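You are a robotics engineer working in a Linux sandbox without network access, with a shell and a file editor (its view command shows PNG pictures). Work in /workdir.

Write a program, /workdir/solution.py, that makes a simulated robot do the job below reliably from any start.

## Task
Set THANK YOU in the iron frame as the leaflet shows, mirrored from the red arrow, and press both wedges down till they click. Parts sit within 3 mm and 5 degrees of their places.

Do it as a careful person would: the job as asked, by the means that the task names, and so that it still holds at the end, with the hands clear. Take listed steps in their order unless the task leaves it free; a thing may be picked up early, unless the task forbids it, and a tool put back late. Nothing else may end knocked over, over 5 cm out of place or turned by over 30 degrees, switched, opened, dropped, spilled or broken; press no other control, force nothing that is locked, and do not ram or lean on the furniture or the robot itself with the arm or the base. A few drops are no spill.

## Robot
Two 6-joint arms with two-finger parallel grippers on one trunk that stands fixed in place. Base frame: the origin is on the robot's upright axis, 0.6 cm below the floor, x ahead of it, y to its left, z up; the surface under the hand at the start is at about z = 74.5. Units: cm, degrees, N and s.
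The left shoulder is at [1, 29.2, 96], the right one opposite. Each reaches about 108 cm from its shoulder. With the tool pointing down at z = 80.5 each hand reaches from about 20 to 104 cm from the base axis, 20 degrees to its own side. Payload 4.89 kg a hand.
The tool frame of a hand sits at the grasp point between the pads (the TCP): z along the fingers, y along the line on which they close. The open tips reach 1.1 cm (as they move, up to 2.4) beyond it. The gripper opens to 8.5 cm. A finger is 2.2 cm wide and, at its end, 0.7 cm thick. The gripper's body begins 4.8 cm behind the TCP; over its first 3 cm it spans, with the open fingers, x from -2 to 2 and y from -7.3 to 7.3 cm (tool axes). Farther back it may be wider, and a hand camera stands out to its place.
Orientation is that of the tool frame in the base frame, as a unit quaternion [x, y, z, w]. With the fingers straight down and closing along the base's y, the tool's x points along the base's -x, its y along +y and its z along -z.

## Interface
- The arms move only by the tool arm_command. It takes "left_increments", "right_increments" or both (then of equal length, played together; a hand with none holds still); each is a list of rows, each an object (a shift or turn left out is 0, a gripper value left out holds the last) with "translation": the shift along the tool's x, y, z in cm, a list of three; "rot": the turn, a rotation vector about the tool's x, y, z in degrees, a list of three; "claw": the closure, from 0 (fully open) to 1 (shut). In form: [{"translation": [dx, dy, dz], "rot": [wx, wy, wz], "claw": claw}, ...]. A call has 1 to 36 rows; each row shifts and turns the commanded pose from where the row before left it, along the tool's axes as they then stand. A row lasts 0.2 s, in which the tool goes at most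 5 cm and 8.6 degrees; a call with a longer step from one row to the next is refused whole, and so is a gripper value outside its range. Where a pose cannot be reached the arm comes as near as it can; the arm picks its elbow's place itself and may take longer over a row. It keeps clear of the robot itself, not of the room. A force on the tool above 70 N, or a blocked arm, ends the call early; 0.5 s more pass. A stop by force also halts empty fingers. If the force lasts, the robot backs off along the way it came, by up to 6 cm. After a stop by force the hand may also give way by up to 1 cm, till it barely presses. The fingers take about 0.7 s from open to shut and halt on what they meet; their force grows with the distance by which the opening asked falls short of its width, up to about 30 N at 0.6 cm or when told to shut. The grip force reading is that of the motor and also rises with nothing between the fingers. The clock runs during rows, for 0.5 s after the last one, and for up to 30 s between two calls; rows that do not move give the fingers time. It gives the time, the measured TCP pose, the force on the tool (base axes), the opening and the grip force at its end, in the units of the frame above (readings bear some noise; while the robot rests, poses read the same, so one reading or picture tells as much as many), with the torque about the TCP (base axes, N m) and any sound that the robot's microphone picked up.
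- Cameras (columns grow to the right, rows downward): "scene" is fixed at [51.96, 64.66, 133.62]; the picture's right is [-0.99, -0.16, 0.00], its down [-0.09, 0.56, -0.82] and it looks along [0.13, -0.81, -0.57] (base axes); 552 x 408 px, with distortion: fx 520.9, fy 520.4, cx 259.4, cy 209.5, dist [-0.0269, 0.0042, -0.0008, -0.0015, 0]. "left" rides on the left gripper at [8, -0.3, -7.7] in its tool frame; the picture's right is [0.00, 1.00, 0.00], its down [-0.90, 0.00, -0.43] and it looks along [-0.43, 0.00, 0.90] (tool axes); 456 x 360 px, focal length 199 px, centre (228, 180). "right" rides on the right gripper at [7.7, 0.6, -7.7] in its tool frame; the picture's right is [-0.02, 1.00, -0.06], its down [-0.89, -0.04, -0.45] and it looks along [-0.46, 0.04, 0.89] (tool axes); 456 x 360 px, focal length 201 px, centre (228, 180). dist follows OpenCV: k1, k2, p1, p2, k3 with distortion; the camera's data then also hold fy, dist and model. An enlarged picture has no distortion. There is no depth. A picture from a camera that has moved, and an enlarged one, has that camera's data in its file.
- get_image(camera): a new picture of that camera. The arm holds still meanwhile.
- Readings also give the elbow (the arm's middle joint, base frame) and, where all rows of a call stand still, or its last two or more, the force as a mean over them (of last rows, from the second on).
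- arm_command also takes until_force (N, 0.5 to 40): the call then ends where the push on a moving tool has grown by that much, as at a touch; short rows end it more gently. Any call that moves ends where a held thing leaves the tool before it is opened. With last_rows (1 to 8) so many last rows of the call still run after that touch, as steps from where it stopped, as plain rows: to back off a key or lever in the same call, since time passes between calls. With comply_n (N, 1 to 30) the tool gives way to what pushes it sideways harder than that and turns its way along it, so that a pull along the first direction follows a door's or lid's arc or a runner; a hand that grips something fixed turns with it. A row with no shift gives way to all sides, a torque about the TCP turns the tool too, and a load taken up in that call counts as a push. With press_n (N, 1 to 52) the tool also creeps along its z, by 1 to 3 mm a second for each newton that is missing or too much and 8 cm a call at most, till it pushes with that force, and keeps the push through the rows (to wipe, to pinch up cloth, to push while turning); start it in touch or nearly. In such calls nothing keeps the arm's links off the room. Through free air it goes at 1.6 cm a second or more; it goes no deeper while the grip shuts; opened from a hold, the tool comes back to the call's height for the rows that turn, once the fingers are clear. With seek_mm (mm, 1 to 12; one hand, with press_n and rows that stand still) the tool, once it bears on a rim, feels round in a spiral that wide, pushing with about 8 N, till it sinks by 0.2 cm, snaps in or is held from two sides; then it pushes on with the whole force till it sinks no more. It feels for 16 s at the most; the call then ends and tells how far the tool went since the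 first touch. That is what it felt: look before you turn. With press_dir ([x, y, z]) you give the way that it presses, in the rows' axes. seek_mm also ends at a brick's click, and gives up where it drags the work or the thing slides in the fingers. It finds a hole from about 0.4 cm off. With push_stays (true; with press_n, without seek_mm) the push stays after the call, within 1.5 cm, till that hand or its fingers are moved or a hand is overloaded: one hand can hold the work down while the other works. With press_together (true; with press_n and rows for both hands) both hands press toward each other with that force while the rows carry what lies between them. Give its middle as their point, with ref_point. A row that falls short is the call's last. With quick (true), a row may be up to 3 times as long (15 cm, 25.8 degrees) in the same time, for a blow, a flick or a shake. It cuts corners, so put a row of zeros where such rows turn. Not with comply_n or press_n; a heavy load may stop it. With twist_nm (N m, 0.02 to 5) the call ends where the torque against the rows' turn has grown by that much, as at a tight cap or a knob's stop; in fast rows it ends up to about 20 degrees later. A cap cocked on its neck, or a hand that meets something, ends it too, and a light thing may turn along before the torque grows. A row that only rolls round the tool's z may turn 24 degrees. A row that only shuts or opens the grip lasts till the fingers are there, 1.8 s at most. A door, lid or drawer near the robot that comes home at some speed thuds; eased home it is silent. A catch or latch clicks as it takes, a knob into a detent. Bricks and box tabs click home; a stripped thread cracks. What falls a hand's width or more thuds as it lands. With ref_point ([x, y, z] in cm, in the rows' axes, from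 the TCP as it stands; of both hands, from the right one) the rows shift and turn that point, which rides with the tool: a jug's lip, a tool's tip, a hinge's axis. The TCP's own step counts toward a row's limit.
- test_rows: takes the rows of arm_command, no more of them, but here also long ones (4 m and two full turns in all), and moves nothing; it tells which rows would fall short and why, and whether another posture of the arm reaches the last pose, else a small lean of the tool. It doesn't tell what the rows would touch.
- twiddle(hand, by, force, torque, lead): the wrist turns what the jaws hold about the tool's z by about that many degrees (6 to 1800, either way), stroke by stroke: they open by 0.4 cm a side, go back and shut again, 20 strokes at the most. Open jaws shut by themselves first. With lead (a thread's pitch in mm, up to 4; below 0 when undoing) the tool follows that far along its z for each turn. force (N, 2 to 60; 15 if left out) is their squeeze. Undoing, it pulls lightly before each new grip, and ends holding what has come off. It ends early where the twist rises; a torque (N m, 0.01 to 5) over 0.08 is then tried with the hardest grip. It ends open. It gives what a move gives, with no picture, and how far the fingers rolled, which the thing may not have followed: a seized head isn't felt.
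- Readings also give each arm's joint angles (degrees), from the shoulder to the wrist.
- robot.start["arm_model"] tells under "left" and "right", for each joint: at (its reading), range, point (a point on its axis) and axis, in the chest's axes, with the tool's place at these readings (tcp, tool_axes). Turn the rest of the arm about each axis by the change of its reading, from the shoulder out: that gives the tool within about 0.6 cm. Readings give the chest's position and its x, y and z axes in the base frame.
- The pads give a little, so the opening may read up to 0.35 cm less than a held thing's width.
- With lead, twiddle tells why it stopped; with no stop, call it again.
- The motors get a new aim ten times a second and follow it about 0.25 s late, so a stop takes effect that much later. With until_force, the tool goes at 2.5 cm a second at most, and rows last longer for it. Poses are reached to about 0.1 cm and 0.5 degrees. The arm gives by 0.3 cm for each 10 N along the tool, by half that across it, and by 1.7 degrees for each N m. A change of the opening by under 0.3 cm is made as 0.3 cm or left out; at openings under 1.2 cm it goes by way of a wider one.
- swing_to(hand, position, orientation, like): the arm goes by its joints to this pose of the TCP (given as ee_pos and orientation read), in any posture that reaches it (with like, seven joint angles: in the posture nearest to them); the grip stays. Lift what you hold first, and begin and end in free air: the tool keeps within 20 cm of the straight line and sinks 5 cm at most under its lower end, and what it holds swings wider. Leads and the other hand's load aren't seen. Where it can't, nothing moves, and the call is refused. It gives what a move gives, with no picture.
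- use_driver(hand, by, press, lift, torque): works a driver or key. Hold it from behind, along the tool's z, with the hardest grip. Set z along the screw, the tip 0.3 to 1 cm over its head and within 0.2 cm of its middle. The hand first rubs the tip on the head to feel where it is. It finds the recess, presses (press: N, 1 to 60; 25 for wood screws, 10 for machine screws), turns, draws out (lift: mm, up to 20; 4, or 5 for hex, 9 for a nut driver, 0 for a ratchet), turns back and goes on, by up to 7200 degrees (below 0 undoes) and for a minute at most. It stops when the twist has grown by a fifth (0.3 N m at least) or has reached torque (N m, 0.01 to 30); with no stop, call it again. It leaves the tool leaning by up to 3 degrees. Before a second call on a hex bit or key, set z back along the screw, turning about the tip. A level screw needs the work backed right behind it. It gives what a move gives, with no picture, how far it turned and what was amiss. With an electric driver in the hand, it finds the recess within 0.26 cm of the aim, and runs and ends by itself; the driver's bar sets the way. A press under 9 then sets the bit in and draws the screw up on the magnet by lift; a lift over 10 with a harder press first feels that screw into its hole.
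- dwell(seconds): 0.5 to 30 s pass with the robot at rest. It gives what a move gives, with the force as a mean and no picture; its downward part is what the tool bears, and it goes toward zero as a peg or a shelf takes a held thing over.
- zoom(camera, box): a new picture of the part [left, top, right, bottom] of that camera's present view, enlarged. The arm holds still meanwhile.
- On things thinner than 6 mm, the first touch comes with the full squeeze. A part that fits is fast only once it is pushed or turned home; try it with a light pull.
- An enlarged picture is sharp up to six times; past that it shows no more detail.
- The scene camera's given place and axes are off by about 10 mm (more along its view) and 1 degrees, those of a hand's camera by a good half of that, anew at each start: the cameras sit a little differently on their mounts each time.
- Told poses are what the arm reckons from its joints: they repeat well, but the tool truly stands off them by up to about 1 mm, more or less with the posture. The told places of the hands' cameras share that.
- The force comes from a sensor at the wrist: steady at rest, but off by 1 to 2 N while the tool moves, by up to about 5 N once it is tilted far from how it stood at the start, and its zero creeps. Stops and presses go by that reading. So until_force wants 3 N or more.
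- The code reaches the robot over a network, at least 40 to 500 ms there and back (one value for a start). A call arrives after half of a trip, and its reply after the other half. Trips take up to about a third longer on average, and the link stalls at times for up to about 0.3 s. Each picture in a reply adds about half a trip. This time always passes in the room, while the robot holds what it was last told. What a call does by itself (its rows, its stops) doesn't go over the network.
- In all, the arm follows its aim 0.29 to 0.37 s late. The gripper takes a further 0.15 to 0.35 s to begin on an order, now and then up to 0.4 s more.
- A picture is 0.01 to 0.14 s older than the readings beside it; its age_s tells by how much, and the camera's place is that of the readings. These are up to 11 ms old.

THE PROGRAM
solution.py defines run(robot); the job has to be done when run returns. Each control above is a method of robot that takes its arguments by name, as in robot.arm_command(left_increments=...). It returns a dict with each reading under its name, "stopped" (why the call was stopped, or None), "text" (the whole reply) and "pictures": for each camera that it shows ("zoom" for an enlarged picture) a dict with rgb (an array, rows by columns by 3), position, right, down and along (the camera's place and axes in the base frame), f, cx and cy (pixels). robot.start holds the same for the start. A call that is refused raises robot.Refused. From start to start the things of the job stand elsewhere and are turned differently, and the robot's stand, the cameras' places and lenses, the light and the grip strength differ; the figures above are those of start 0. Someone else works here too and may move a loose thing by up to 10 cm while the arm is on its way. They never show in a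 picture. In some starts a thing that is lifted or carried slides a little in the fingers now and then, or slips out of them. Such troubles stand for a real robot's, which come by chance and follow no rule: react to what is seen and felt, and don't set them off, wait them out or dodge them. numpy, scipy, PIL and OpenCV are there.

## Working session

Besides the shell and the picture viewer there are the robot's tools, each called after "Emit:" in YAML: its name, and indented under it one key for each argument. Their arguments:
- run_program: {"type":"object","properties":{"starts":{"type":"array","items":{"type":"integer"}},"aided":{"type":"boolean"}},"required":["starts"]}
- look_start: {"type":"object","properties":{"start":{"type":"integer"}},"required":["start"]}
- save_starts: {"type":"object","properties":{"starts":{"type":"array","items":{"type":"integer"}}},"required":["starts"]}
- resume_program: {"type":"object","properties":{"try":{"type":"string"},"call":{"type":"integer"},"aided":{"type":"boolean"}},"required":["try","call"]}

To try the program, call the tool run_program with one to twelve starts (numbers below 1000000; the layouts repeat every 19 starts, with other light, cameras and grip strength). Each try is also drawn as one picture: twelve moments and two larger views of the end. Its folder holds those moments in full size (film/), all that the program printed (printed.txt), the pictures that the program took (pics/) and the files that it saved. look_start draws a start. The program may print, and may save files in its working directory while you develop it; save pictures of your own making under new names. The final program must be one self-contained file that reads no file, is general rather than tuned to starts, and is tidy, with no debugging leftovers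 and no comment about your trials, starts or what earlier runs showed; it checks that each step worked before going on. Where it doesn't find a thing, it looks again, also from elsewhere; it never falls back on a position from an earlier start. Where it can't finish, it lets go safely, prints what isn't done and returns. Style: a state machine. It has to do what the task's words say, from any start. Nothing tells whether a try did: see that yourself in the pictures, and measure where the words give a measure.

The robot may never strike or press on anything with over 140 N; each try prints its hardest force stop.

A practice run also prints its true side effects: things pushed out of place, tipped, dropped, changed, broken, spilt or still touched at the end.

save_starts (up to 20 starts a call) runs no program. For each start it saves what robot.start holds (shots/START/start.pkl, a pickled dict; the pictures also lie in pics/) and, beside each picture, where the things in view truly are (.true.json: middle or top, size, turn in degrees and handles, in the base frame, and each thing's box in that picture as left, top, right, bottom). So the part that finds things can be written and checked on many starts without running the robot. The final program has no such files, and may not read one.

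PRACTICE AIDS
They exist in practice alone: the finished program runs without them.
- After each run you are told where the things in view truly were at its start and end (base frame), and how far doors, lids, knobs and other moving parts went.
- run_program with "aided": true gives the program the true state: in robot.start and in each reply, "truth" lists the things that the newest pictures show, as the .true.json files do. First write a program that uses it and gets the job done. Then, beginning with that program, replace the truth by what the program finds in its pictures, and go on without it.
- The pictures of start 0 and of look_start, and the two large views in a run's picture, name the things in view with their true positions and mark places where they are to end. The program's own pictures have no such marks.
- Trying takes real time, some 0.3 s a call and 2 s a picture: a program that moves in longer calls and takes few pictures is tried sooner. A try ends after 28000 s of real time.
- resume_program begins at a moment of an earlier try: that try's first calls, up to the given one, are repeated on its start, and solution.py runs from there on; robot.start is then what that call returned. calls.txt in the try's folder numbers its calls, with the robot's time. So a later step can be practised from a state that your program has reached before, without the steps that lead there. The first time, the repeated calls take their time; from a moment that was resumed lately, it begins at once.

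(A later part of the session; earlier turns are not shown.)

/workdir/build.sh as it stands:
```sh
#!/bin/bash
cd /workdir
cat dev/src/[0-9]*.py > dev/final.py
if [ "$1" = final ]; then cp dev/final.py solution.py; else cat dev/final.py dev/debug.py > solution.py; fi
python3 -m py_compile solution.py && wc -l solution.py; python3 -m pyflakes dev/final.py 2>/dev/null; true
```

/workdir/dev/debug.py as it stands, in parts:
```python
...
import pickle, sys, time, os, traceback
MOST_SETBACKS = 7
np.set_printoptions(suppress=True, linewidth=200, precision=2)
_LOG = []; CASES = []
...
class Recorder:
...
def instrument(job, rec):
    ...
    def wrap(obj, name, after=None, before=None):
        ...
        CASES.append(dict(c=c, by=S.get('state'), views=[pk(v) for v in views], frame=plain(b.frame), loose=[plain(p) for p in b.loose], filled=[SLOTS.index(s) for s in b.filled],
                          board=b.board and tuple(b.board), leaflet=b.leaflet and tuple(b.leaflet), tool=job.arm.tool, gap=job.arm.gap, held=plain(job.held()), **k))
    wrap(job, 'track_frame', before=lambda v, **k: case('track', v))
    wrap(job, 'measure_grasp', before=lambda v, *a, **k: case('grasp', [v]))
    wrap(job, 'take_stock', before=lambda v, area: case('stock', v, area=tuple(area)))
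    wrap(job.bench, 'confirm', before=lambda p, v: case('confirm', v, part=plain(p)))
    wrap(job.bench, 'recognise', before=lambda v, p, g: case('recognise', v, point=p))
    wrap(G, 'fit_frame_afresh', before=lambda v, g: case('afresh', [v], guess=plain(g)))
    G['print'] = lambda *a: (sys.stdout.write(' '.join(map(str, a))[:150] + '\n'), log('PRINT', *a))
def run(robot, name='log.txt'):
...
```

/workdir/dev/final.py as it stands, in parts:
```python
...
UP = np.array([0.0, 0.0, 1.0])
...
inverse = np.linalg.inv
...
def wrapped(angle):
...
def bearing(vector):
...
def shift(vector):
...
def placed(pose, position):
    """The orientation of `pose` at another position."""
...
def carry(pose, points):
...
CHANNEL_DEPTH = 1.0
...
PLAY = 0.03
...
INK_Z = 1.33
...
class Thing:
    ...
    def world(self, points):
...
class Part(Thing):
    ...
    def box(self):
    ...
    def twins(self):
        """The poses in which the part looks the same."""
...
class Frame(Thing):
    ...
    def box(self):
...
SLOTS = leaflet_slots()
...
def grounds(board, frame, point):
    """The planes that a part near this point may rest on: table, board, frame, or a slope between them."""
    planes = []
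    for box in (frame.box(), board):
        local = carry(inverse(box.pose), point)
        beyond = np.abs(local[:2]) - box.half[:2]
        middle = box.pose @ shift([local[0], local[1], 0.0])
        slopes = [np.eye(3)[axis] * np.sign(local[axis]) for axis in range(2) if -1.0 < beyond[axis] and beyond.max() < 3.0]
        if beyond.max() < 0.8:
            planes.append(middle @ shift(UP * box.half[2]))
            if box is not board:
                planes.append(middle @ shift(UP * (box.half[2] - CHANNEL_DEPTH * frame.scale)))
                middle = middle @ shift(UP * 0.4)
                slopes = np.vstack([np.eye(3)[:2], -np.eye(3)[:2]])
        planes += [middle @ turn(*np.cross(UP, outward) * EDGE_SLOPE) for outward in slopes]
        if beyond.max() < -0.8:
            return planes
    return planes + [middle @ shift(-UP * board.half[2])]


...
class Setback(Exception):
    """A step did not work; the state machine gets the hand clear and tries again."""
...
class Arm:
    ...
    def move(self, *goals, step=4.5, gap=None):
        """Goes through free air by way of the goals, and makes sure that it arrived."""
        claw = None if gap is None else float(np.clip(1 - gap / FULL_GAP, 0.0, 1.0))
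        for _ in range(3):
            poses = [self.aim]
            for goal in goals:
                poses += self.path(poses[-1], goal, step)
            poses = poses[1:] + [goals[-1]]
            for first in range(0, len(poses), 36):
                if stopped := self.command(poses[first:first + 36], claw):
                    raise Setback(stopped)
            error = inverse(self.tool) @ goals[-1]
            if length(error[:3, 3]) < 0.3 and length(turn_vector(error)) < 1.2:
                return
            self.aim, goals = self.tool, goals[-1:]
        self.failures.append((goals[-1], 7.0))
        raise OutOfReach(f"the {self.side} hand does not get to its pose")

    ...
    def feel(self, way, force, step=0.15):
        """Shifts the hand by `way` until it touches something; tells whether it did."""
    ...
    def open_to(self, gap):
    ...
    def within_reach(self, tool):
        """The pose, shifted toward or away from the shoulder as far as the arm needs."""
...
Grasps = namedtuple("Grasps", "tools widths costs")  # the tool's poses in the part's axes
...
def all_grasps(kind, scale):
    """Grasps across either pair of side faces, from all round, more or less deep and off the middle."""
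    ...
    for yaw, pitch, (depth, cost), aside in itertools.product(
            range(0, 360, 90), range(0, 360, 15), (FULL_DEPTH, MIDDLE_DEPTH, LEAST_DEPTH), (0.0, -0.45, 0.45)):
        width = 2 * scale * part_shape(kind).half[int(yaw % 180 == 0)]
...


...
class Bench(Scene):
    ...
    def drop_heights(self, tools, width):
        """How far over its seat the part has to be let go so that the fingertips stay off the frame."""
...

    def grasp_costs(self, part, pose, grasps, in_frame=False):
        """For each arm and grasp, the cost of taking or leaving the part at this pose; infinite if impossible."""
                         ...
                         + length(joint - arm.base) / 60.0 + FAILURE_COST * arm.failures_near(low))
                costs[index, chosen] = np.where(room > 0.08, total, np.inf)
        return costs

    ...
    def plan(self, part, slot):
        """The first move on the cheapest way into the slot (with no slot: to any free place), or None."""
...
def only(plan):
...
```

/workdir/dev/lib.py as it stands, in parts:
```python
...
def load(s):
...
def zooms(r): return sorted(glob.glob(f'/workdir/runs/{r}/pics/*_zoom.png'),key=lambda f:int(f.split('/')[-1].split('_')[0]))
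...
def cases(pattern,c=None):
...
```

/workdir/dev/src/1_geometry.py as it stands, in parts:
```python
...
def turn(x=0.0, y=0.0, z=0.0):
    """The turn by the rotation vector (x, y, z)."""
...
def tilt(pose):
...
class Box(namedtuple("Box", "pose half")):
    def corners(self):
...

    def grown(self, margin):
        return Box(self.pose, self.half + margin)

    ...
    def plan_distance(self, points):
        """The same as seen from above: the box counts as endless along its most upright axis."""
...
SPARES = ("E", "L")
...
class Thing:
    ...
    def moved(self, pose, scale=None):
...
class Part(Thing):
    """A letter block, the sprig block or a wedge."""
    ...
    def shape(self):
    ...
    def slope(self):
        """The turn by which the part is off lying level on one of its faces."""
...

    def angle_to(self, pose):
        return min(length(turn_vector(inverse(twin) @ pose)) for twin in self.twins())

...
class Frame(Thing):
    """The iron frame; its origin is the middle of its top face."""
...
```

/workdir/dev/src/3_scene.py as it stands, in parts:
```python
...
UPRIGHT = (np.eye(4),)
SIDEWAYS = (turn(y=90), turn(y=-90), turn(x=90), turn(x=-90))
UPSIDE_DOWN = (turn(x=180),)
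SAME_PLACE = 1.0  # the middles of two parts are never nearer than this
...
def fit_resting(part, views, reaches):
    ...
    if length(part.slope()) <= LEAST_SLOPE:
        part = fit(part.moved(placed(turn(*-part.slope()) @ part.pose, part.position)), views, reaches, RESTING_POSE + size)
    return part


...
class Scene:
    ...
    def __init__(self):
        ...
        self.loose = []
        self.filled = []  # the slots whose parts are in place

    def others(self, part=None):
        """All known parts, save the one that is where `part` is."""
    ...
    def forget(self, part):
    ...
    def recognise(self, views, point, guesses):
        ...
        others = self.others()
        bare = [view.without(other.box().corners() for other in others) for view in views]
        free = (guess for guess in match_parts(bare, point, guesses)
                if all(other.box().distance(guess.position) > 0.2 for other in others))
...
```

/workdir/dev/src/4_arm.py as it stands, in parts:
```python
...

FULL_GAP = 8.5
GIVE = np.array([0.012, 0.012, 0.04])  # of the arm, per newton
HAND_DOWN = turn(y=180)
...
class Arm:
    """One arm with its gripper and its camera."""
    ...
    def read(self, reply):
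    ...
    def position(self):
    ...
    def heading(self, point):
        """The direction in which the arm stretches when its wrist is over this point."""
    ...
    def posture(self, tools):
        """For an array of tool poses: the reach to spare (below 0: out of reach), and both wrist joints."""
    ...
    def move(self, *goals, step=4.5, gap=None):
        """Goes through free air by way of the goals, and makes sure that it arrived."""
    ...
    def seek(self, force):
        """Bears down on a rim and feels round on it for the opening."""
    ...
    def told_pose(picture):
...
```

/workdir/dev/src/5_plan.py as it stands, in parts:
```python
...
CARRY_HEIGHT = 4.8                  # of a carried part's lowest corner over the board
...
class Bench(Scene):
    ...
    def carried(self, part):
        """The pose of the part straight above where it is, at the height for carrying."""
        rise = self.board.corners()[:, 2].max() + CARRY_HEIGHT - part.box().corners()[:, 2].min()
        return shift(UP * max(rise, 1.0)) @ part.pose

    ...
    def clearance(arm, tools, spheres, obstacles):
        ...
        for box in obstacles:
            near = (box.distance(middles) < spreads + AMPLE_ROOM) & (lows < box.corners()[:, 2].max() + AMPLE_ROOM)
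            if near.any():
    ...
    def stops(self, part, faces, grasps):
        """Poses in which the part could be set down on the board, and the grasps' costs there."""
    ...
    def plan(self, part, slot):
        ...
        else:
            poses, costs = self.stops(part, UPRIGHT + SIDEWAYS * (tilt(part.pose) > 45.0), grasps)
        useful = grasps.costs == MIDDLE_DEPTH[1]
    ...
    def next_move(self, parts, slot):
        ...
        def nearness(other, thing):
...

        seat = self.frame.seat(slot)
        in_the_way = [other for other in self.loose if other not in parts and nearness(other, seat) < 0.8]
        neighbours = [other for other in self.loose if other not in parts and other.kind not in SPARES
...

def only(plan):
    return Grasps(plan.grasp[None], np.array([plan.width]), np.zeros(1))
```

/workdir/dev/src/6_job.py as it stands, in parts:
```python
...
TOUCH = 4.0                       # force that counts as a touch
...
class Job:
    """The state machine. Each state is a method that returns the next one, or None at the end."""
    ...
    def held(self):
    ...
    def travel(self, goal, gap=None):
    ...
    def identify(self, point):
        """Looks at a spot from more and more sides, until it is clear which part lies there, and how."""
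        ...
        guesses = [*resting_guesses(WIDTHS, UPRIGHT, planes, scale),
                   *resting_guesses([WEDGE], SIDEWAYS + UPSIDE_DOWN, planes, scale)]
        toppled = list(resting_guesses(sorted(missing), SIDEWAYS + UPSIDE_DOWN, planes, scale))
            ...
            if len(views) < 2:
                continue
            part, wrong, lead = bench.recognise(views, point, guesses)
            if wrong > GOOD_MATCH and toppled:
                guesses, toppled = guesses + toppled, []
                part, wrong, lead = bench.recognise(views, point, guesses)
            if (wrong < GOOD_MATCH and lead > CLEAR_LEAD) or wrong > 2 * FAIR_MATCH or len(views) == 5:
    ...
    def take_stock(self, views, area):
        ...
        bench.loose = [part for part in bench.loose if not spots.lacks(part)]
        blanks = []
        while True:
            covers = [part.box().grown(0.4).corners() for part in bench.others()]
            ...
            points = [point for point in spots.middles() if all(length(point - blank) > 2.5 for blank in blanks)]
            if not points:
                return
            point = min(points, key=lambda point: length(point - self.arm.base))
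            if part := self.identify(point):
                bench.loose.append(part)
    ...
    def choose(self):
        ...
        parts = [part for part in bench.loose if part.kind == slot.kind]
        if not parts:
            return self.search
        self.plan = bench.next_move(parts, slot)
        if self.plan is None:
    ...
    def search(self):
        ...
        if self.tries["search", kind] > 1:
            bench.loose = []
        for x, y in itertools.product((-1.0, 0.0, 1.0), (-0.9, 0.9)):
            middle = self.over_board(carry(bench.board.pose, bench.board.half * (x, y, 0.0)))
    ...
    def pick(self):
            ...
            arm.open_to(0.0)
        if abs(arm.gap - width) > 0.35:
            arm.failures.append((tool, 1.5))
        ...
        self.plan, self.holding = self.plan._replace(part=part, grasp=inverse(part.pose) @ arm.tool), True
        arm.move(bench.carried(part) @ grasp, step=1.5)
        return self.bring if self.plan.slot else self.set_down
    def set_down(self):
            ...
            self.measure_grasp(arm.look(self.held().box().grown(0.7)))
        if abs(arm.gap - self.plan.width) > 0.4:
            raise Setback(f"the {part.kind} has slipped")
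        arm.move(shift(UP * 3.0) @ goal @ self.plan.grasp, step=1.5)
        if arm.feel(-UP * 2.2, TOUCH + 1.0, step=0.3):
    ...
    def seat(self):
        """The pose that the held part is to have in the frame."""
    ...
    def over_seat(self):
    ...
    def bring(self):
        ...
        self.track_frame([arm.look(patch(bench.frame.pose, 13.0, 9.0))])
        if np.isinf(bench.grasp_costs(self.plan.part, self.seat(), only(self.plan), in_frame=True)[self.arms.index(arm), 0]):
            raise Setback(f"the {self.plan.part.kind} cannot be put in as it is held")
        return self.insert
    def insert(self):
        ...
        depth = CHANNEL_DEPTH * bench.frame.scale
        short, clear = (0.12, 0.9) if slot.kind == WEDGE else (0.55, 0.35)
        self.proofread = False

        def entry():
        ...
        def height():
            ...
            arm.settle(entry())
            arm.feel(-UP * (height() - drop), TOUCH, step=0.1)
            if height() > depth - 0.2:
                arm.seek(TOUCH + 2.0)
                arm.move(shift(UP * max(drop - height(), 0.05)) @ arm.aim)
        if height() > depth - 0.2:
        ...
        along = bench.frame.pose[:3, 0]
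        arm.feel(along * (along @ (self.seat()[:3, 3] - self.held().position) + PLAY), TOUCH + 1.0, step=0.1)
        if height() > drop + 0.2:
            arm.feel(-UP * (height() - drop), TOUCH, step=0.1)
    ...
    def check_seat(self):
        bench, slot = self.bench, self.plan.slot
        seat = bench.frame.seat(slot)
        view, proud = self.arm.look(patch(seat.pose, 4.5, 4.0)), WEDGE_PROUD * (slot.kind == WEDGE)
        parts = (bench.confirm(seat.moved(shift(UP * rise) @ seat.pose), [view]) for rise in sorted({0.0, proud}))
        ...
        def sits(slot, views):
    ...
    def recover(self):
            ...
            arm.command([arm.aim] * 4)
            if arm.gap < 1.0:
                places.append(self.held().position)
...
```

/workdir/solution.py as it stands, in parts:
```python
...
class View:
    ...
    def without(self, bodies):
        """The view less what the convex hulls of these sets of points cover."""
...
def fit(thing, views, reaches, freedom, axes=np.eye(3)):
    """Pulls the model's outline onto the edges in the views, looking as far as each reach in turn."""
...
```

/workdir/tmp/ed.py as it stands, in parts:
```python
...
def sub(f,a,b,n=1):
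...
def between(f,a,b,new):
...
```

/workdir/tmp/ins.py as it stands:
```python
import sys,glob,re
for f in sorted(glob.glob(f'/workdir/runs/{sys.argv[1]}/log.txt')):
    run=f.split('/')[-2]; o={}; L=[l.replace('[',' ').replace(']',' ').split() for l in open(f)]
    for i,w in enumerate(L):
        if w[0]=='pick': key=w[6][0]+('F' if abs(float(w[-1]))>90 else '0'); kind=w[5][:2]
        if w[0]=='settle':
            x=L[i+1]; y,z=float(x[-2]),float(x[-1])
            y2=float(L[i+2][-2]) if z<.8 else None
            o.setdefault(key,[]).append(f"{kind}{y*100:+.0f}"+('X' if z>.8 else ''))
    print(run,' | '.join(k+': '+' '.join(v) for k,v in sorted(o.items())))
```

```bash
cd /workdir && grep -B8 "cannot be put" runs/017_start5/log.txt | grep pick; cat > tmp/a.py <<'E'
exec(open('/workdir/dev/lib.py').read())
st,calls=pickle.load(open('/workdir/runs/017_start5/record.pkl','rb'))
class R: start=st
arms=[Arm(R,k) for k in('right','left')]
for C in cases('017_start5'):
    if C.n in (106,107,109) and C.held:
        B=C.S; B.arms=arms; g=inverse(C.held.pose)@C.tool
        for tw in B.frame.seat(SLOTS[9]).twins():
            T=(tw@g)[None]; a=arms[0]
            print(C.c,C.n,B.grasp_costs(C.held,tw,Grasps(g[None],np.array([3.27]),np.zeros(1)),True)[0],a.posture(T)[0],B.drop_heights(T,3.27),wrapped(bearing(-T[0,:3,0])-a.heading(T[0,:3,3])))
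E
python3 tmp/a.py
```

```text
[pick] #296 t=645 pic=104 cpu=37 wedge right 3.006 slot [ 34.7  -50.2   74.83] [ 0.45 -0.    2.19] [  -0.   -0. -180.]
grasp 106 [inf] [25.42] [0.3] 67.02182091211841
grasp 106 [2.66] [26.17] [0.3] -113.7032740416346
track 107 [inf] [25.48] [0.33] 66.86972686972234
track 107 [inf] [26.11] [0.33] -113.64972141423296
track 109 [inf] [25.48] [0.33] 67.01271431369861
track 109 [inf] [26.11] [0.33] -113.50760655539005
```

```bash
cd /workdir && cat > tmp/e.py <<'E'
exec(open('/workdir/tmp/ed.py').read())
sub('5_plan.py','(0.0, -0.45, 0.45)','(0.0, -0.55, 0.55)')
sub('5_plan.py','def grasp_costs(self, part, pose, grasps, in_frame=False):','def grasp_costs(self, part, pose, grasps, in_frame=False, margin=0.08):')
sub('5_plan.py','np.where(room > 0.08, total','np.where(room > margin, total')
sub('6_job.py','''        if np.isinf(bench.grasp_costs(self.plan.part, self.seat(), only(self.plan), in_frame=True)[self.arms.index(arm), 0]):
''','''        costs = bench.grasp_costs(self.plan.part, self.seat(), only(self.plan), in_frame=True, margin=0.0)
        if np.isinf(costs[self.arms.index(arm), 0]):
''')
sub('6_job.py','''        arm.feel(along * (along @ (self.seat()[:3, 3] - self.held().position) + PLAY), TOUCH + 1.0, step=0.1)
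''','''        for _ in range(3):
            if (way := along @ (self.seat()[:3, 3] - self.held().position)) > 0.1:
                arm.feel(along * (way + PLAY), TOUCH + 1.0, step=0.1)
''')
sub('3_scene.py','''                planes.append(middle @ shift(UP * (box.half[2] - CHANNEL_DEPTH * frame.scale)))
''','''                planes += [middle @ shift(UP * (box.half[2] + z * frame.scale)) for z in (-CHANNEL_DEPTH, INK_Z)]
''')
sub('debug.py','''    G['print'] =''','''    if FAULTS:
        rng = np.random.default_rng(int(abs(rec.start['pictures']['left']['position'][0] * 1e4))); todo = set(rng.choice(range(1, 11), FAULTS, replace=False))
        def drop():
            k = SLOTS.index(job.plan.slot)
            if k not in todo: return
            todo.discard(k); arm = job.arm; T = job.over_seat()
            p = job.bench.frame.world([rng.uniform(-10, 10), rng.uniform(-6, 6), 0])
            job.travel(arm.within_reach(placed(T, np.append(p[:2], T[2, 3]))))
            arm.open_to(arm.gap + 1.0); arm.open_to(0.0)
            raise Setback('TEST DROP at %s' % carry(inverse(job.bench.frame.pose), p))
        wrap(job, 'bring', before=drop)
    G['print'] =''')
sub('debug.py','MOST_SETBACKS = 7','MOST_SETBACKS = 9; FAULTS = 2')
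E
python3 tmp/e.py && ./build.sh && cp dev/final.py dev/versions/v018.py
```

```text
1812 solution.py
```

Emit:
run_program:
  starts: [26,28,29,30,33,36]

```text
start 26: the program ran to its end; ended at 2862 s after 902 calls; force stops 0; side effects: none; picture: runs/018_start26/film.png
truly, at the start (base frame, cm): letter t block middle [73.9, -33.2, 75.1], turned 73.0 degrees; letter h block middle [79.4, 3.8, 75.9], turned 12.0 degrees; letter a block middle [80.2, 33.9, 75.9], turned -17.0 degrees; letter n block middle [53.2, 15.8, 75.6], turned -167.0 degrees; letter k block middle [85.2, -19.3, 75.5], turned 166.0 degrees; letter y block middle [72.2, 29.2, 75.9], turned 130.0 degrees; letter o block middle [60.5, -26.3, 75.9], turned 2.0 degrees; letter u block middle [77.3, 38.9, 75.5], turned -71.0 degrees; sprig block middle [65.1, 28.4, 75.9], turned -175.0 degrees; brass wedge middle [80.8, -3.6, 75.7], turned 141.0 degrees; brass wedge middle [74.4, -26.6, 75.7], turned 172.0 degrees; letter l block middle [77.0, 19.3, 75.8], turned -85.0 degrees; iron type frame middle [69.4, 3.9, 75.5], turned -90.0 degrees; green project board middle [68.9, 3.9, 74.2], turned -90.0 degrees; letter e block middle [69.5, -11.4, 75.8], turned -92.0 degrees
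truly, at the end (base frame, cm): letter t block middle [72.4, -3.8, 76.4], turned -90.0 degrees; letter h block middle [72.5, -1.0, 76.4], turned -90.0 degrees; letter a block middle [72.5, 2.2, 76.4], turned -90.0 degrees; letter n block middle [72.4, 5.6, 76.4], turned 90.0 degrees; letter k block middle [72.4, 8.9, 76.4], turned -90.0 degrees; letter y block middle [66.6, -3.7, 76.4], turned -90.0 degrees; letter o block middle [71.8, 8.2, 78.9], turned 91.0 degrees; letter u block middle [77.3, 38.9, 75.5], turned -71.0 degrees; sprig block middle [65.1, 28.4, 75.9], turned -175.0 degrees; brass wedge middle [80.8, -3.6, 75.7], turned 141.0 degrees; brass wedge middle [74.4, -26.6, 75.7], turned 172.0 degrees
Setback in pick: the A does not lie as it did
Setback in bring: TEST DROP at [-4.17  2.01 -0.  ]
Setback in pick: the fingers did not get hold of the O
Not done: the O is not in its place; the U is not in its place; the sprig is not in its place; the wedge is not in its place; the wedge is not in its

start 28: the program ran to its end; ended at 1132 s after 507 calls; force stops 0; side effects: none; picture: runs/018_start28/film.png
truly, at the start (base frame, cm): letter t block middle [54.4, -12.2, 76.0], turned 178.0 degrees; letter h block middle [51.0, -18.8, 76.0], turned 146.0 degrees; letter a block middle [53.2, 36.3, 76.0], turned 38.0 degrees; letter n block middle [45.9, 10.9, 75.6], turned 162.0 degrees; letter k block middle [72.4, 17.0, 76.0], turned 168.0 degrees; letter y block middle [45.3, 31.1, 75.6], turned -169.0 degrees; letter o block middle [69.7, -19.0, 76.0], turned -27.0 degrees; letter u block middle [76.2, -10.3, 76.0], turned -86.0 degrees; sprig block middle [56.2, 46.2, 75.7], turned -17.0 degrees; brass wedge middle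 [63.9, -12.0, 75.9], turned -129.0 degrees; brass wedge middle [76.7, -17.2, 75.9], turned 63.0 degrees; letter e block middle [63.0, -5.7, 76.0], turned -90.0 degrees; letter l block middle [69.3, 26.4, 76.0], turned -83.0 degrees; iron type frame middle [62.4, 10.2, 75.6], turned -88.0 degrees; green project board middle [61.9, 10.2, 74.5], turned -88.0 degrees; greeting leaflet middle [88.9, 15.4, 87.4], turned -86.0 degrees
truly, at the end (base frame, cm): letter t block middle [65.3, 3.3, 76.4], turned -89.0 degrees; letter h block middle [65.2, 5.8, 76.4], turned 91.0 degrees; letter a block middle [65.2, 8.6, 76.4], turned -89.0 degrees; letter n block middle [65.2, 11.7, 76.4], turned 91.0 degrees; letter k block middle [65.2, 14.6, 76.4], turned -89.0 degrees; letter y block middle [60.1, 3.2, 76.4], turned -89.0 degrees; letter o block middle [60.0, 6.1, 76.4], turned -90.0 degrees; letter u block middle [60.0, 9.1, 76.4], turned -89.0 degrees; sprig block middle [59.9, 13.1, 76.4], turned -89.0 degrees; brass wedge middle [65.1, 16.8, 76.3], turned -89.0 degrees; brass wedge middle [59.8, 16.7, 76.3], turned 91.0 degrees; beech feed block middle [54.6, 88.0, 76.5], turned -85.0 degrees
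Setback in pick: the T does not lie as it did
Setback in bring: TEST DROP at [-3.7 -5.7  0. ]
Setback in check_seat: the K does not seem to sit in its place
Setback in check_seat: the Y does not seem to sit in its place
Setback in bring: TEST DROP at [-1.13 -4.4   0.  ]
THANK YOU is set, and both wedges have clicked.

start 29: the program ran to its end; ended at 1296 s after 509 calls; force stops 0; side effects: none; picture: runs/018_start29/film.png
truly, at the start (base frame, cm): letter t block middle [51.9, 8.4, 75.1], turned 178.0 degrees; letter h block middle [66.1, 41.1, 75.9], turned -40.0 degrees; letter a block middle [51.0, 15.7, 75.5], turned -11.0 degrees; letter n block middle [65.8, 33.5, 75.9], turned 93.0 degrees; letter k block middle [57.1, -8.5, 75.9], turned 107.0 degrees; letter y block middle [56.2, 3.9, 75.9], turned -40.0 degrees; letter o block middle [83.8, -12.3, 75.9], turned 51.0 degrees; letter u block middle [61.1, 47.4, 75.9], turned -165.0 degrees; sprig block middle [54.6, 38.4, 75.9], turned 6.0 degrees; brass wedge middle [78.9, 2.5, 75.8], turned 158.0 degrees; brass wedge middle [76.7, -14.7, 75.8], turned 93.0 degrees; letter e block middle [69.5, -0.8, 75.9], turned -87.0 degrees; letter l block middle [74.1, 32.3, 76.0], turned -80.0 degrees; iron type frame middle [67.9, 15.4, 75.5], turned -85.0 degrees; green project board middle [67.4, 15.3, 74.3], turned -85.0 degrees; greeting leaflet middle [95.4, 20.2, 87.2], turned -85.0 degrees
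truly, at the end (base frame, cm): letter t block middle [70.4, 8.5, 76.4], turned -87.0 degrees; letter h block middle [70.3, 11.0, 76.4], turned -87.0 degrees; letter a block middle [70.1, 14.0, 76.4], turned -87.0 degrees; letter n block middle [69.9, 17.1, 76.4], turned 93.0 degrees; letter y block middle [65.1, 8.3, 76.4], turned -86.0 degrees; letter o block middle [65.0, 12.5, 76.9], turned -88.0 degrees; letter u block middle [61.1, 47.4, 75.9], turned -165.0 degrees; sprig block middle [54.5, 38.4, 75.9], turned 6.0 degrees; brass wedge middle [78.9, 2.5, 75.8], turned 158.0 degrees
Setback in check_seat: the H does not seem to sit in its place
Setback in bring: TEST DROP at [ 2.91 -2.33  0.  ]
Setback in choose: there is no way to take the O
Setback in choose: there is no way to take the O
Setback in choose: there is no way to take the O
Setback in choose: there is no way to take the O
Setback in choose: there is no way to take the O
Setback in choose: there is no way to take the O
Setback in choose: there is no way to take the O
Setback in choose: there is no way to take the O
Not done: the O is not in its place; the U is not in its place; the sprig is not in its place; the wedge is not in its place; the wedge is not in its

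start 30: the program ran to its end; ended at 884 s after 455 calls; force stops 0; side effects: none; picture: runs/018_start30/film.png
truly, at the start (base frame, cm): letter t block middle [61.0, 10.8, 75.2], turned 110.0 degrees; letter h block middle [75.8, -24.4, 75.2], turned -47.0 degrees; letter a block middle [64.1, 22.6, 75.2], turned 101.0 degrees; letter n block middle [74.0, 30.0, 75.2], turned 99.0 degrees; letter k block middle [83.9, 7.9, 75.2], turned 156.0 degrees; letter y block middle [61.6, -3.6, 75.2], turned -172.0 degrees; letter o block middle [85.6, -27.5, 75.2], turned -82.0 degrees; letter u block middle [85.1, 17.8, 75.2], turned 89.0 degrees; sprig block middle [65.4, 35.7, 75.2], turned -155.0 degrees; brass wedge middle [85.2, -15.3, 75.1], turned -34.0 degrees; brass wedge middle [65.1, -20.0, 75.1], turned 58.0 degrees; letter e block middle [74.8, -11.4, 75.1], turned -88.0 degrees; letter l block middle [79.9, 21.2, 75.3], turned -81.0 degrees
truly, at the end (base frame, cm): letter t block middle [76.8, -2.1, 75.7], turned -85.0 degrees; letter h block middle [76.7, 0.5, 75.7], turned -85.0 degrees; letter a block middle [76.4, 3.5, 75.7], turned -86.0 degrees; letter n block middle [76.2, 6.6, 75.7], turned -86.0 degrees; letter k block middle [76.0, 9.6, 75.7], turned -87.0 degrees; letter y block middle [71.4, -2.4, 75.7], turned -86.0 degrees; letter o block middle [71.3, 0.5, 75.7], turned -86.0 degrees; letter u block middle [71.0, 3.6, 75.7], turned -86.0 degrees; sprig block middle [70.7, 7.8, 75.7], turned -86.0 degrees; brass wedge middle [70.4, 11.5, 75.6], turned -85.0 degrees; brass wedge middle [75.9, 11.9, 75.6], turned 94.0 degrees; beech feed block middle [61.1, 78.3, 75.7], turned -55.0 degrees
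Setback in bring: TEST DROP at [-6.65 -1.41  0.  ]
Setback in bring: TEST DROP at [ 2.42 -0.84  0.  ]
THANK YOU is set, and both wedges have clicked.

start 33: the program ran to its end; ended at 940 s after 463 calls; force stops 0; side effects: none; picture: runs/018_start33/film.png
truly, at the start (base frame, cm): letter t block middle [86.0, 0.5, 76.4], turned -157.0 degrees; letter h block middle [88.7, -16.9, 76.4], turned 48.0 degrees; letter a block middle [80.1, -31.6, 76.3], turned -41.0 degrees; letter n block middle [93.2, -23.9, 76.4], turned 151.0 degrees; letter k block middle [56.4, 32.0, 76.4], turned 129.0 degrees; letter y block middle [66.9, -14.4, 76.4], turned -13.0 degrees; letter o block middle [62.5, 14.3, 76.4], turned -160.0 degrees; letter u block middle [53.9, 13.5, 76.1], turned 59.0 degrees; sprig block middle [61.3, 3.8, 76.4], turned 104.0 degrees; brass wedge middle [71.4, -20.3, 76.3], turned 153.0 degrees; brass wedge middle [74.1, -34.7, 75.6], turned 85.0 degrees; letter l block middle [77.7, 19.3, 76.3], turned -71.0 degrees; iron type frame middle [73.8, 2.3, 76.1], turned -76.0 degrees; letter e block middle [77.4, -12.8, 76.4], turned -78.0 degrees; green project board middle [73.3, 2.2, 74.8], turned -76.0 degrees
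truly, at the end (base frame, cm): letter t block middle [78.5, -4.3, 77.0], turned -76.0 degrees; letter h block middle [77.8, -1.6, 77.0], turned -76.0 degrees; letter a block middle [77.1, 1.6, 77.0], turned -76.0 degrees; letter n block middle [76.2, 4.9, 77.0], turned 104.0 degrees; letter k block middle [75.5, 8.2, 77.0], turned -77.0 degrees; letter y block middle [72.7, -5.6, 77.0], turned -76.0 degrees; letter o block middle [71.9, -2.5, 77.0], turned 104.0 degrees; letter u block middle [71.1, 0.9, 77.0], turned -76.0 degrees; sprig block middle [70.0, 5.3, 77.0], turned -77.0 degrees; brass wedge middle [74.9, 10.6, 76.9], turned 105.0 degrees; brass wedge middle [69.1, 9.3, 76.9], turned -77.0 degrees; beech feed block middle [51.1, 77.2, 76.9], turned -73.0 degrees
Setback in bring: TEST DROP at [-6.37  4.13  0.  ]
Setback in bring: TEST DROP at [-6.46 -4.99  0.  ]
Setback in pick: the sprig does not lie as it did
THANK YOU is set, and both wedges have clicked.

start 36: the program ran to its end; ended at 1291 s after 571 calls; force stops 0; side effects: none; picture: runs/018_start36/film.png
truly, at the start (base frame, cm): letter t block middle [67.0, -43.7, 76.7], turned -49.0 degrees; letter h block middle [58.8, -24.7, 76.7], turned -21.0 degrees; letter a block middle [56.8, -18.6, 76.7], turned 19.0 degrees; letter n block middle [72.8, 20.7, 75.9], turned 114.0 degrees; letter k block middle [83.4, -6.3, 76.7], turned -140.0 degrees; letter y block middle [73.5, -38.2, 76.7], turned -81.0 degrees; letter o block middle [84.6, 0.4, 76.7], turned -68.0 degrees; letter u block middle [81.4, 10.5, 76.7], turned -43.0 degrees; sprig block middle [62.4, 16.2, 76.7], turned -159.0 degrees; brass wedge middle [80.1, -41.3, 76.6], turned 4.0 degrees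; brass wedge middle [52.8, -46.0, 76.6], turned 84.0 degrees; letter e block middle [68.0, -31.5, 76.6], turned -100.0 degrees; letter l block middle [79.9, -1.7, 76.6], turned -93.0 degrees; iron type frame middle [70.1, -16.0, 76.3], turned -98.0 degrees; green project board middle [69.6, -16.0, 75.1], turned -98.0 degrees
truly, at the end (base frame, cm): letter t block middle [71.9, -23.9, 77.2], turned -98.0 degrees; letter h block middle [72.4, -21.1, 77.2], turned -98.0 degrees; letter a block middle [72.8, -18.0, 77.2], turned -98.0 degrees; letter n block middle [73.3, -14.6, 77.2], turned 82.0 degrees; letter k block middle [73.7, -11.4, 77.2], turned -98.0 degrees; letter y block middle [66.1, -23.0, 77.2], turned -98.0 degrees; letter o block middle [66.5, -19.8, 77.2], turned -98.0 degrees; letter u block middle [67.1, -16.5, 77.2], turned -98.0 degrees; sprig block middle [67.6, -12.0, 77.2], turned -98.0 degrees; brass wedge middle [79.7, -15.3, 76.4], turned 140.0 degrees; brass wedge middle [74.2, -8.9, 77.6], turned -98.0 degrees
Setback in bring: TEST DROP at [ 1.53 -4.28  0.  ]
Setback in bring: TEST DROP at [-8.18  4.29  0.  ]
Setback in bring: the wedge cannot be put in as it is held
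Setback in insert: the wedge does not enter its channel
Setback in insert: the wedge does not enter its channel
Setback in bring: the wedge cannot be put in as it is held
Not done: the wedge is not in its place; the wedge is not in its place
```

```bash
cd /workdir; for s in 26 29; do grep -A22 "TEST DROP" runs/018_start$s/log.txt | cut -c1-135 | head -$((s==26?26:9)); echo; done; grep -A34 "TEST DROP at \[-8" runs/018_start36/log.txt | cut -c1-135 | grep -v "mismatch measure"
```

```text
PRINT Setback in bring: TEST DROP at [-4.17  2.01 -0.  ]
[recover] #260 t=530 pic=88 cpu=34
    frame q 0.959 moved [ 0.02 -0.1   0.  ] 0.028 pic 90
[search] #274 t=554 pic=94 cpu=35
    recognise 2 wedge 0.516 0.019 [40.16 48.55 74.84] tilt 90 pic 98
    recognise 2 O 0.413 0.000 [40.13 48.65 75.3 ] tilt 180 pic 98
    recognise 3 O 0.459 0.001 [41.05 48.51 75.3 ] tilt 180 pic 99
    recognise 2 wedge 0.402 0.081 [41.32 39.94 74.84] tilt 90 pic 101
    recognise 2 O 0.357 0.003 [41.07 40.64 75.3 ] tilt 180 pic 101
    recognise 3 O 0.367 0.009 [40.49 39.27 75.75] tilt 90 pic 102
    recognise 4 O 0.427 0.012 [44.48 36.02 75.29] tilt 180 pic 103
    recognise 5 O 0.492 0.008 [41.95 36.61 75.31] tilt 180 pic 104
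    recognise 2 wedge 0.492 0.004 [43.   43.58 75.67] tilt 90 pic 106
    recognise 2 O 0.343 0.005 [43.1  44.64 75.3 ] tilt 180 pic 106
    recognise 3 O 0.354 0.032 [42.31 43.23 75.69] tilt 90 pic 107
    recognise 4 O 0.464 0.025 [42.07 42.8  75.75] tilt 90 pic 108
    recognise 2 wedge 0.415 0.010 [46.2  33.17 74.84] tilt 90 pic 110
    recognise 2 O 0.400 0.020 [45.51 32.93 75.3 ] tilt 180 pic 110
    recognise 3 O 0.419 0.000 [44.86 33.04 75.29] tilt 180 pic 111
    recognise 4 O 0.386 0.017 [45.41 33.04 75.29] tilt 180 pic 112
    recognise 5 O 0.394 0.001 [45.07 32.49 75.29] tilt 180 pic 113
    recognise 2 wedge 0.388 0.035 [44.64 29.47 75.67] tilt 90 pic 115
    recognise 2 O 0.376 0.021 [44.82 27.85 75.3 ] tilt 180 pic 115

PRINT Setback in bring: TEST DROP at [ 2.91 -2.33  0.  ]
[recover] #271 t=582 pic=90 cpu=48
    frame q 0.904 moved [-0.04 -0.07  0.  ] 0.008 pic 92
    recognise 2 O 0.072 0.057 [64.98 12.52 76.74] tilt 24 pic 98
    seated O False [-1.19  0.26  0.47] [23.8  -0.41 -1.55]
PRINT Setback in choose: there is no way to take the O
[recover] #292 t=630 pic=98 cpu=54
    frame q 0.991 moved [0.01 0.02 0.03] -0.039 pic 100
[search] #300 t=651 pic=102 cpu=54

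PRINT Setback in bring: TEST DROP at [-8.18  4.29  0.  ]
[recover] #356 t=693 pic=111 cpu=43
    frame q 0.872 moved [ 0.01 -0.    0.  ] 0.064 pic 113
    recognise 2 wedge 0.398 0.001 [ 39.49 -53.46  75.72] tilt 90 pic 117
    recognise 3 wedge 0.358 0.001 [ 39.35 -52.83  76.55] tilt 90 pic 118
    recognise 4 wedge 0.382 0.005 [ 39.64 -53.38  76.55] tilt 90 pic 119
    recognise 5 wedge 0.533 0.003 [ 39.64 -53.38  76.55] tilt 90 pic 120
    recognise 2 wedge 0.487 0.019 [ 41.76 -30.62  75.71] tilt 90 pic 122
    recognise 2 wedge 0.103 0.005 [74.03 -8.93 77.34] tilt 16 pic 126
    recognise 3 wedge 0.111 0.016 [73.99 -8.94 77.74] tilt 160 pic 127
    recognise 4 wedge 0.125 0.002 [73.98 -8.96 77.84] tilt 158 pic 128
    recognise 5 wedge 0.096 0.005 [74.04 -8.91 77.86] tilt 158 pic 129
    seated wedge False [0.07 0.   0.68] [158.54  -1.51  -5.6 ]
[pick] #394 t=811 pic=129 cpu=91 wedge right 13.413 slot [ 80.11 -41.35  76.54] [-1.23  0.    2.13] [  0. -30.   0.]
    mismatch rate wedge 0.033 q 0.871 pic 130 in frame [23.64 13.39 -0.63]
    feel False way 2.60 went 2.66 F [-1.2  1.6 -0.5] 
[bring] #400 t=838 pic=130 cpu=91
    grasp change [-0.01 -0.01  0.02] [ 0.   -0.05 -0.04] gap 3.60/3.60
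    frame q 0.690 moved [-0.07  0.03 -0.01] -0.082 pic 132
[insert] #403 t=843 pic=132 cpu=92
    feel True way 1.60 went 0.24 F [0.4 0.9 1.2] [-0.08 -0.06  3.2 ]
[bring] #406 t=849 pic=132 cpu=92
    grasp change [-0. -0.  0.] [-0.   -0.05  0.01] gap 3.60/3.60
    frame q 0.828 moved [0.01 0.05 0.  ] -0.134 pic 134
PRINT Setback in bring: the wedge cannot be put in as it is held
[recover] #409 t=851 pic=134 cpu=92
    frame q 0.912 moved [ 0.07 -0.05 -0.02] 0.202 pic 136
    recognise 2 wedge 0.088 0.021 [74.14 -8.98 77.87] tilt 159 pic 140
    recognise 3 wedge 0.100 0.025 [74.18 -8.95 77.82] tilt 160 pic 141
[set_down] #425 t=884 pic=141 cpu=105
    grasp change [ 0.    0.01 -0.01] [ 0.   -0.76 -0.04] gap 3.60/3.60
```

```bash
cd /workdir && grep -h -B9 "PRINT Setback in check_seat" runs/018_start{28,29}/log.txt | cut -c1-120; python3 tmp/ins.py '018*'
```

```text
    frame q 0.900 moved [ 0.01 -0.01  0.03] -0.011 pic 95
    settle 1 [-0.02 -0.02  0.04] [-0.07  0.09  0.24]
    feel True way 0.99 went 0.29 F [-0.2  0.5 -0.1] [-0.56  0.    0.98]
      press 6.000 [64.92, 16.36, 78.71] [-6.5, 4.9, 6.9]
      #264 {'the left tool went since the first touch': [0.16, 0.18, 0.0]}
    feel False way 0.71 went 0.68 F [-2.1  2.4  3.1] [0.01 0.25 0.18]
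[check_seat] #268 t=630 pic=95 cpu=48
    mismatch rate K 0.093 q 0.847 pic 96 in frame [-4.69  2.87  0.04]
    seated K False [0.02 0.25 0.04] [-0.    0.   -0.12]
PRINT Setback in check_seat: the K does not seem to sit in its place
--
    feel True way 0.91 went 0.34 F [-0.4  0.2  0.2] [-0.59  0.02  0.92]
      press 6.000 [60.01, 4.39, 78.73] [-5.7, 1.1, 7.8]
      #300 {'the left tool went since the first touch': [-0.03, 0.25, 0.0]}
    feel True way 0.85 went 0.22 F [-2.9 -0.9  3.1] [-0.61  0.03  0.24]
    feel True way 0.64 went 0.02 F [-1.2  1.4  3.2] [-0.6   0.02  0.25]
    feel True way 0.63 went 0.05 F [-0.6  0.5  3. ] [-0.55  0.02  0.25]
[check_seat] #307 t=722 pic=106 cpu=54
    mismatch rate Y 0.063 q 0.889 pic 107 in frame [ 6.   -2.62  0.03]
    seated Y False [-0.55  0.    0.03] [-0.    0.   -1.05]
PRINT Setback in check_seat: the Y does not seem to sit in its place
--
    settle 4 [ 0.01 -0.01  0.  ] [-0.01  0.08  0.15]
    feel True way 1.13 went 0.40 F [ 0.8  0.6 -0.4] [-0.6  -0.05  0.92]
      press 6.000 [70.12, 12.9, 78.65] [4.8, -2.5, 4.8]
      #153 {'the left tool went since the first touch': [-0.67, 0.23, 0.02]}
    feel True way 0.96 went 0.39 F [ 3.6 -0.8  1.6] [-0.54 -0.71  0.11]
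    feel False way 0.57 went 0.43 F [4.7 3.4 4. ] [-0.12 -0.73  0.11]
    feel False way 0.15 went 0.15 F [5.  3.7 4. ] [ 0.03 -0.77  0.1 ]
[check_seat] #160 t=380 pic=62 cpu=41
    mismatch rate H 0.475 q 0.344 pic 63 in frame [ 4.28  2.66 -0.  ]
PRINT Setback in check_seat: the H does not seem to sit in its place
018_start26 l0: H+6 A+6 N+2 Y-3 | r0: T+12X | rF: K+6Traceback (most recent call last):
  File "/workdir/tmp/ins.py", line 8, in <module>
    y2=float(L[i+2][-2]) if z<.8 else None
       ~~~~~^^^^^^^^^^^^
ValueError: could not convert string to float: 'pic=139'
```

```bash
cd /workdir && cat > tmp/a.py <<'E'
exec(open('/workdir/dev/lib.py').read())
ims=[]
for run,ns in (('018_start26',(89,90)),('018_start29',(97,98)),('018_start36',(126,128))):
    for n in ns: ims.append(cv2.resize(cv2.imread(zooms(run)[n-1]),(420,380)))
cv2.imwrite('/workdir/tmp/m.png',np.vstack([np.hstack(ims[::2]),np.hstack(ims[1::2])]))
E
python3 tmp/a.py
```

```text
(no output)
```

View /workdir/tmp/m.png

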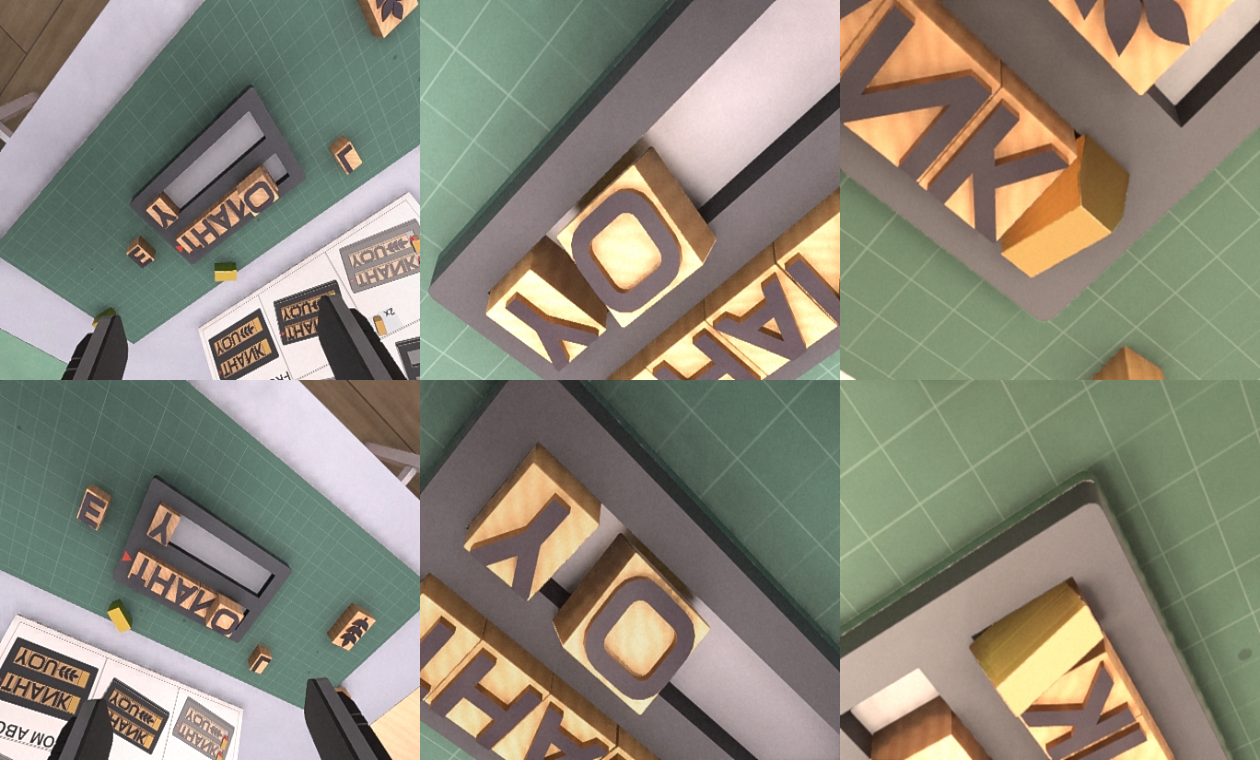

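```bash
cd /workdir && cat > tmp/e.py <<'E'
exec(open('/workdir/tmp/ed.py').read())
# levelled
sub('1_geometry.py','''    def angle_to(self, pose):''','''    def levelled(self):
        return self.moved(placed(turn(*-self.slope()) @ self.pose, self.position))

    def angle_to(self, pose):''')
sub('3_scene.py','fit(part.moved(placed(turn(*-part.slope()) @ part.pose, part.position)), views','fit(part.levelled(), views')
# on top of others
sub('3_scene.py','''        bare = [view.without(other.box().corners() for other in others) for view in views]
''','''        beside = [other.box().corners() for other in others if other.position[2] > point[2] - 2.0]
        bare = [view.without(beside) for view in views]
''')
sub('3_scene.py','''        self.filled = []  # the slots whose parts are in place
''','''        self.filled = []  # the slots whose parts are in place
        self.blanks = []  # spots away from the board that only looked like parts
''')
between('5_plan.py','''        seat = self.frame.seat(slot)
        in_the_way''','''def only(plan)''','''        in_the_way = [other for other in self.loose if nearness(other, self.frame.seat(slot)) < 0.8]
        strangers = [other for other in in_the_way if other not in parts]
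        movers = strangers or in_the_way or parts
        neighbours = [other for other in self.loose
                      if other not in movers and other.kind not in SPARES and nearness(other, movers[0]) < 3.0]
        for options in ((self.plan(part, None if strangers else slot) for part in movers),
                        (self.plan(part, None) for part in neighbours),
                        (self.plan_by_edges(part) for part in movers)):
            if plans := list(filter(None, options)):
                return min(plans, key=lambda plan: plan.cost)
        return None

    def plan_by_edges(self, part):
        """A move to the board that takes a part that is stuck aslant as though it lay level; or None."""
        level = part.levelled()
        slant = inverse(level.pose) @ part.pose
        sag = shift(UP * (level.box().bottom() - part.box().bottom()))
        plan = self.plan(level, None)
        return plan and plan._replace(part=part, grasp=inverse(slant) @ plan.grasp, goal=sag @ plan.goal @ slant)

    def plan_set_down(self, plan):
        """The plan changed to end on the board, for a part that is already in the hand; or None."""
        as_it_hangs = placed(HAND_DOWN @ inverse(plan.grasp), np.zeros(3))
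        for faces in (UPRIGHT + TOPPLED, [as_it_hangs]):
            poses, costs = self.stops(plan.part, faces, only(plan))
            costs = costs[:, self.arms.index(plan.arm), 0]
            if np.isfinite(costs).any():
                return plan._replace(goal=poses[costs.argmin()], slot=None)
        return None


''')
sub('5_plan.py','UPRIGHT + SIDEWAYS * (tilt(part.pose) > 45.0)','UPRIGHT + TOPPLED * (tilt(part.pose) > 45.0)')
sub('3_scene.py','UPSIDE_DOWN = (turn(x=180),)','TOPPLED = SIDEWAYS + (turn(x=180),)')
sub('6_job.py','SIDEWAYS + UPSIDE_DOWN','TOPPLED',2)
sub('1_geometry.py','''    def grown(self, margin):''','''    def bottom(self):
        return self.pose[2, 3] - np.abs(self.pose[2, :3]) @ self.half

    def top(self):
        return self.pose[2, 3] + np.abs(self.pose[2, :3]) @ self.half

    def grown(self, margin):''')
sub('3_scene.py','.box().corners()[:, 2].min()','.box().bottom()')
sub('5_plan.py','self.board.corners()[:, 2].max() + CARRY_HEIGHT - part.box().corners()[:, 2].min()','self.board.top() + CARRY_HEIGHT - part.box().bottom()')
sub('5_plan.py','box.corners()[:, 2].max()','box.top()')
# pick
between('6_job.py','''        if abs(arm.gap - width) > 0.35:''','''        arm.move(bench.carried(part) @ grasp''','''        extent = np.ptp(part.world(part.shape.body) @ tool[:3, 1])
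        if arm.claw < 1.0 or not width - 0.35 < arm.gap < extent + 0.35:
            arm.failures.append((tool, 1.5))
            raise Setback(f"the fingers did not get hold of the {part.kind}")
        bench.forget(known)
        self.plan = self.plan._replace(part=part, grasp=inverse(part.pose) @ arm.tool, width=arm.gap)
        self.holding, self.proofread = True, False
''')
sub('6_job.py','''        if abs(arm.gap - self.plan.width) > 0.4:
            raise Setback(f"the {part.kind} has slipped")
''','''        if arm.gap < EMPTY_GAP:
            raise Setback(f"the {part.kind} has slipped out")
''')
sub('6_job.py','if arm.gap < 1.0:','if arm.gap < EMPTY_GAP:')
sub('4_arm.py','FULL_GAP = 8.5\n','FULL_GAP, EMPTY_GAP = 8.5, 1.0\n')
sub('6_job.py','''(0.55, 0.35)
        self.proofread = False
''','''(0.55, 0.35)
''')
between('6_job.py','''            arm.feel(-UP * (height() - drop), TOUCH, step=0.1)
            if height() > depth - 0.2:''','''                arm.move(shift(UP * max(drop''','''            for force in (TOUCH, 2 * TOUCH):
                if height() > depth - 0.2:
                    arm.feel(-UP * (height() - drop), force, step=0.1)
            if height() > depth - 0.2:
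                arm.seek(TOUCH + 2.0)
''')
# blanks
sub('6_job.py','''        blanks = []
''','''        blanks = list(bench.blanks)
''')
sub('6_job.py','''            if not points:
                return
''','''            if not points:
                bench.blanks = [blank for blank in blanks if bench.board.plan_distance(blank) > 4.0]
                return
''')
sub('6_job.py','''            bench.loose = []
''','''            bench.loose, bench.blanks = [], []
''')
sub('6_job.py','''        if not parts:
            return self.search
''','''        if not parts:
            return self.search if self.proofread else self.inspect
''')
sub('6_job.py','''                continue
            undone = [other''','''                continue
            if stray := self.identify(seat.world(UP * (INK_Z + 1.2))):
                bench.loose.append(stray)
                return self.choose
            undone = [other''')
sub('6_job.py','''            seat = bench.frame.seat(slot)
            if sits(slot, views) or''','''            seat = bench.frame.seat(slot)
            if sits(slot, views) or''')
sub('debug.py','FAULTS = 2','FAULTS = 0')
E
python3 tmp/e.py && ./build.sh; cat > dev/mkresume.py <<'E'
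# usage: mkresume.py RUN PIC  -> solution.py continues with the scene known at that picture, from state `choose`
exec(open('/workdir/dev/lib.py').read())
import base64,zlib
run,n=sys.argv[1],int(sys.argv[2])
st,calls=pickle.load(open(f'/workdir/runs/{run}/record.pkl','rb'))
for p in st['pictures'].values(): p['rgb']=p['rgb']*0
Z=[(k['camera'],r['pictures']['zoom']) for m,k,r in calls if m=='zoom']
D=pickle.load(open(f'/workdir/runs/{run}/cases.pkl','rb'))
cal={}
for d in D:
    for v in d['views']:
        if v['n']>14: cal[Z[v['n']-1][0]]=(inverse(Arm.told_pose(Z[v['n']-1][1]))@v['pose'],v['white'])
d=next(d for d in D if d['views'][-1]['n']>=n); side=Z[n-1][0]; d.pop('views')
blob=base64.b64encode(zlib.compress(pickle.dumps((st,cal,d,side)))).decode()
os.system('/workdir/build.sh')
open('/workdir/solution.py','a').write(f'''
def run(robot):
    import base64, zlib
    st, cal, d, side = pickle.loads(zlib.decompress(base64.b64decode("{blob}")))
    _LOG[:] = [open("log.txt", "w")]
    rec = Recorder(robot); rec.start = st; job = Job(rec); instrument(job, rec); S = job.bench
    S.frame = Frame(*d["frame"]); S.loose = [Part(*p) for p in d["loose"]]; S.filled = [SLOTS[i] for i in d["filled"]]
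    S.board = Box(*d["board"]); S.leaflet = Box(*d["leaflet"])
    now = robot.dwell(seconds=0.5)
    for a in job.arms:
        a.read(now); a.aim = a.tool; a.offset, a.white = cal[a.side]
        if a.side == side: job.arm = a
    {sys.argv[3] if len(sys.argv)>3 else 'job.find_frame = job.choose'}
    try: job.run()
    finally: pickle.dump((st, rec.calls), open("record.pkl", "wb")); pickle.dump(CASES, open("cases.pkl", "wb"))
''')
E
python3 dev/mkresume.py 018_start26 94
```

```text
1844 solution.py
1844 solution.py
```

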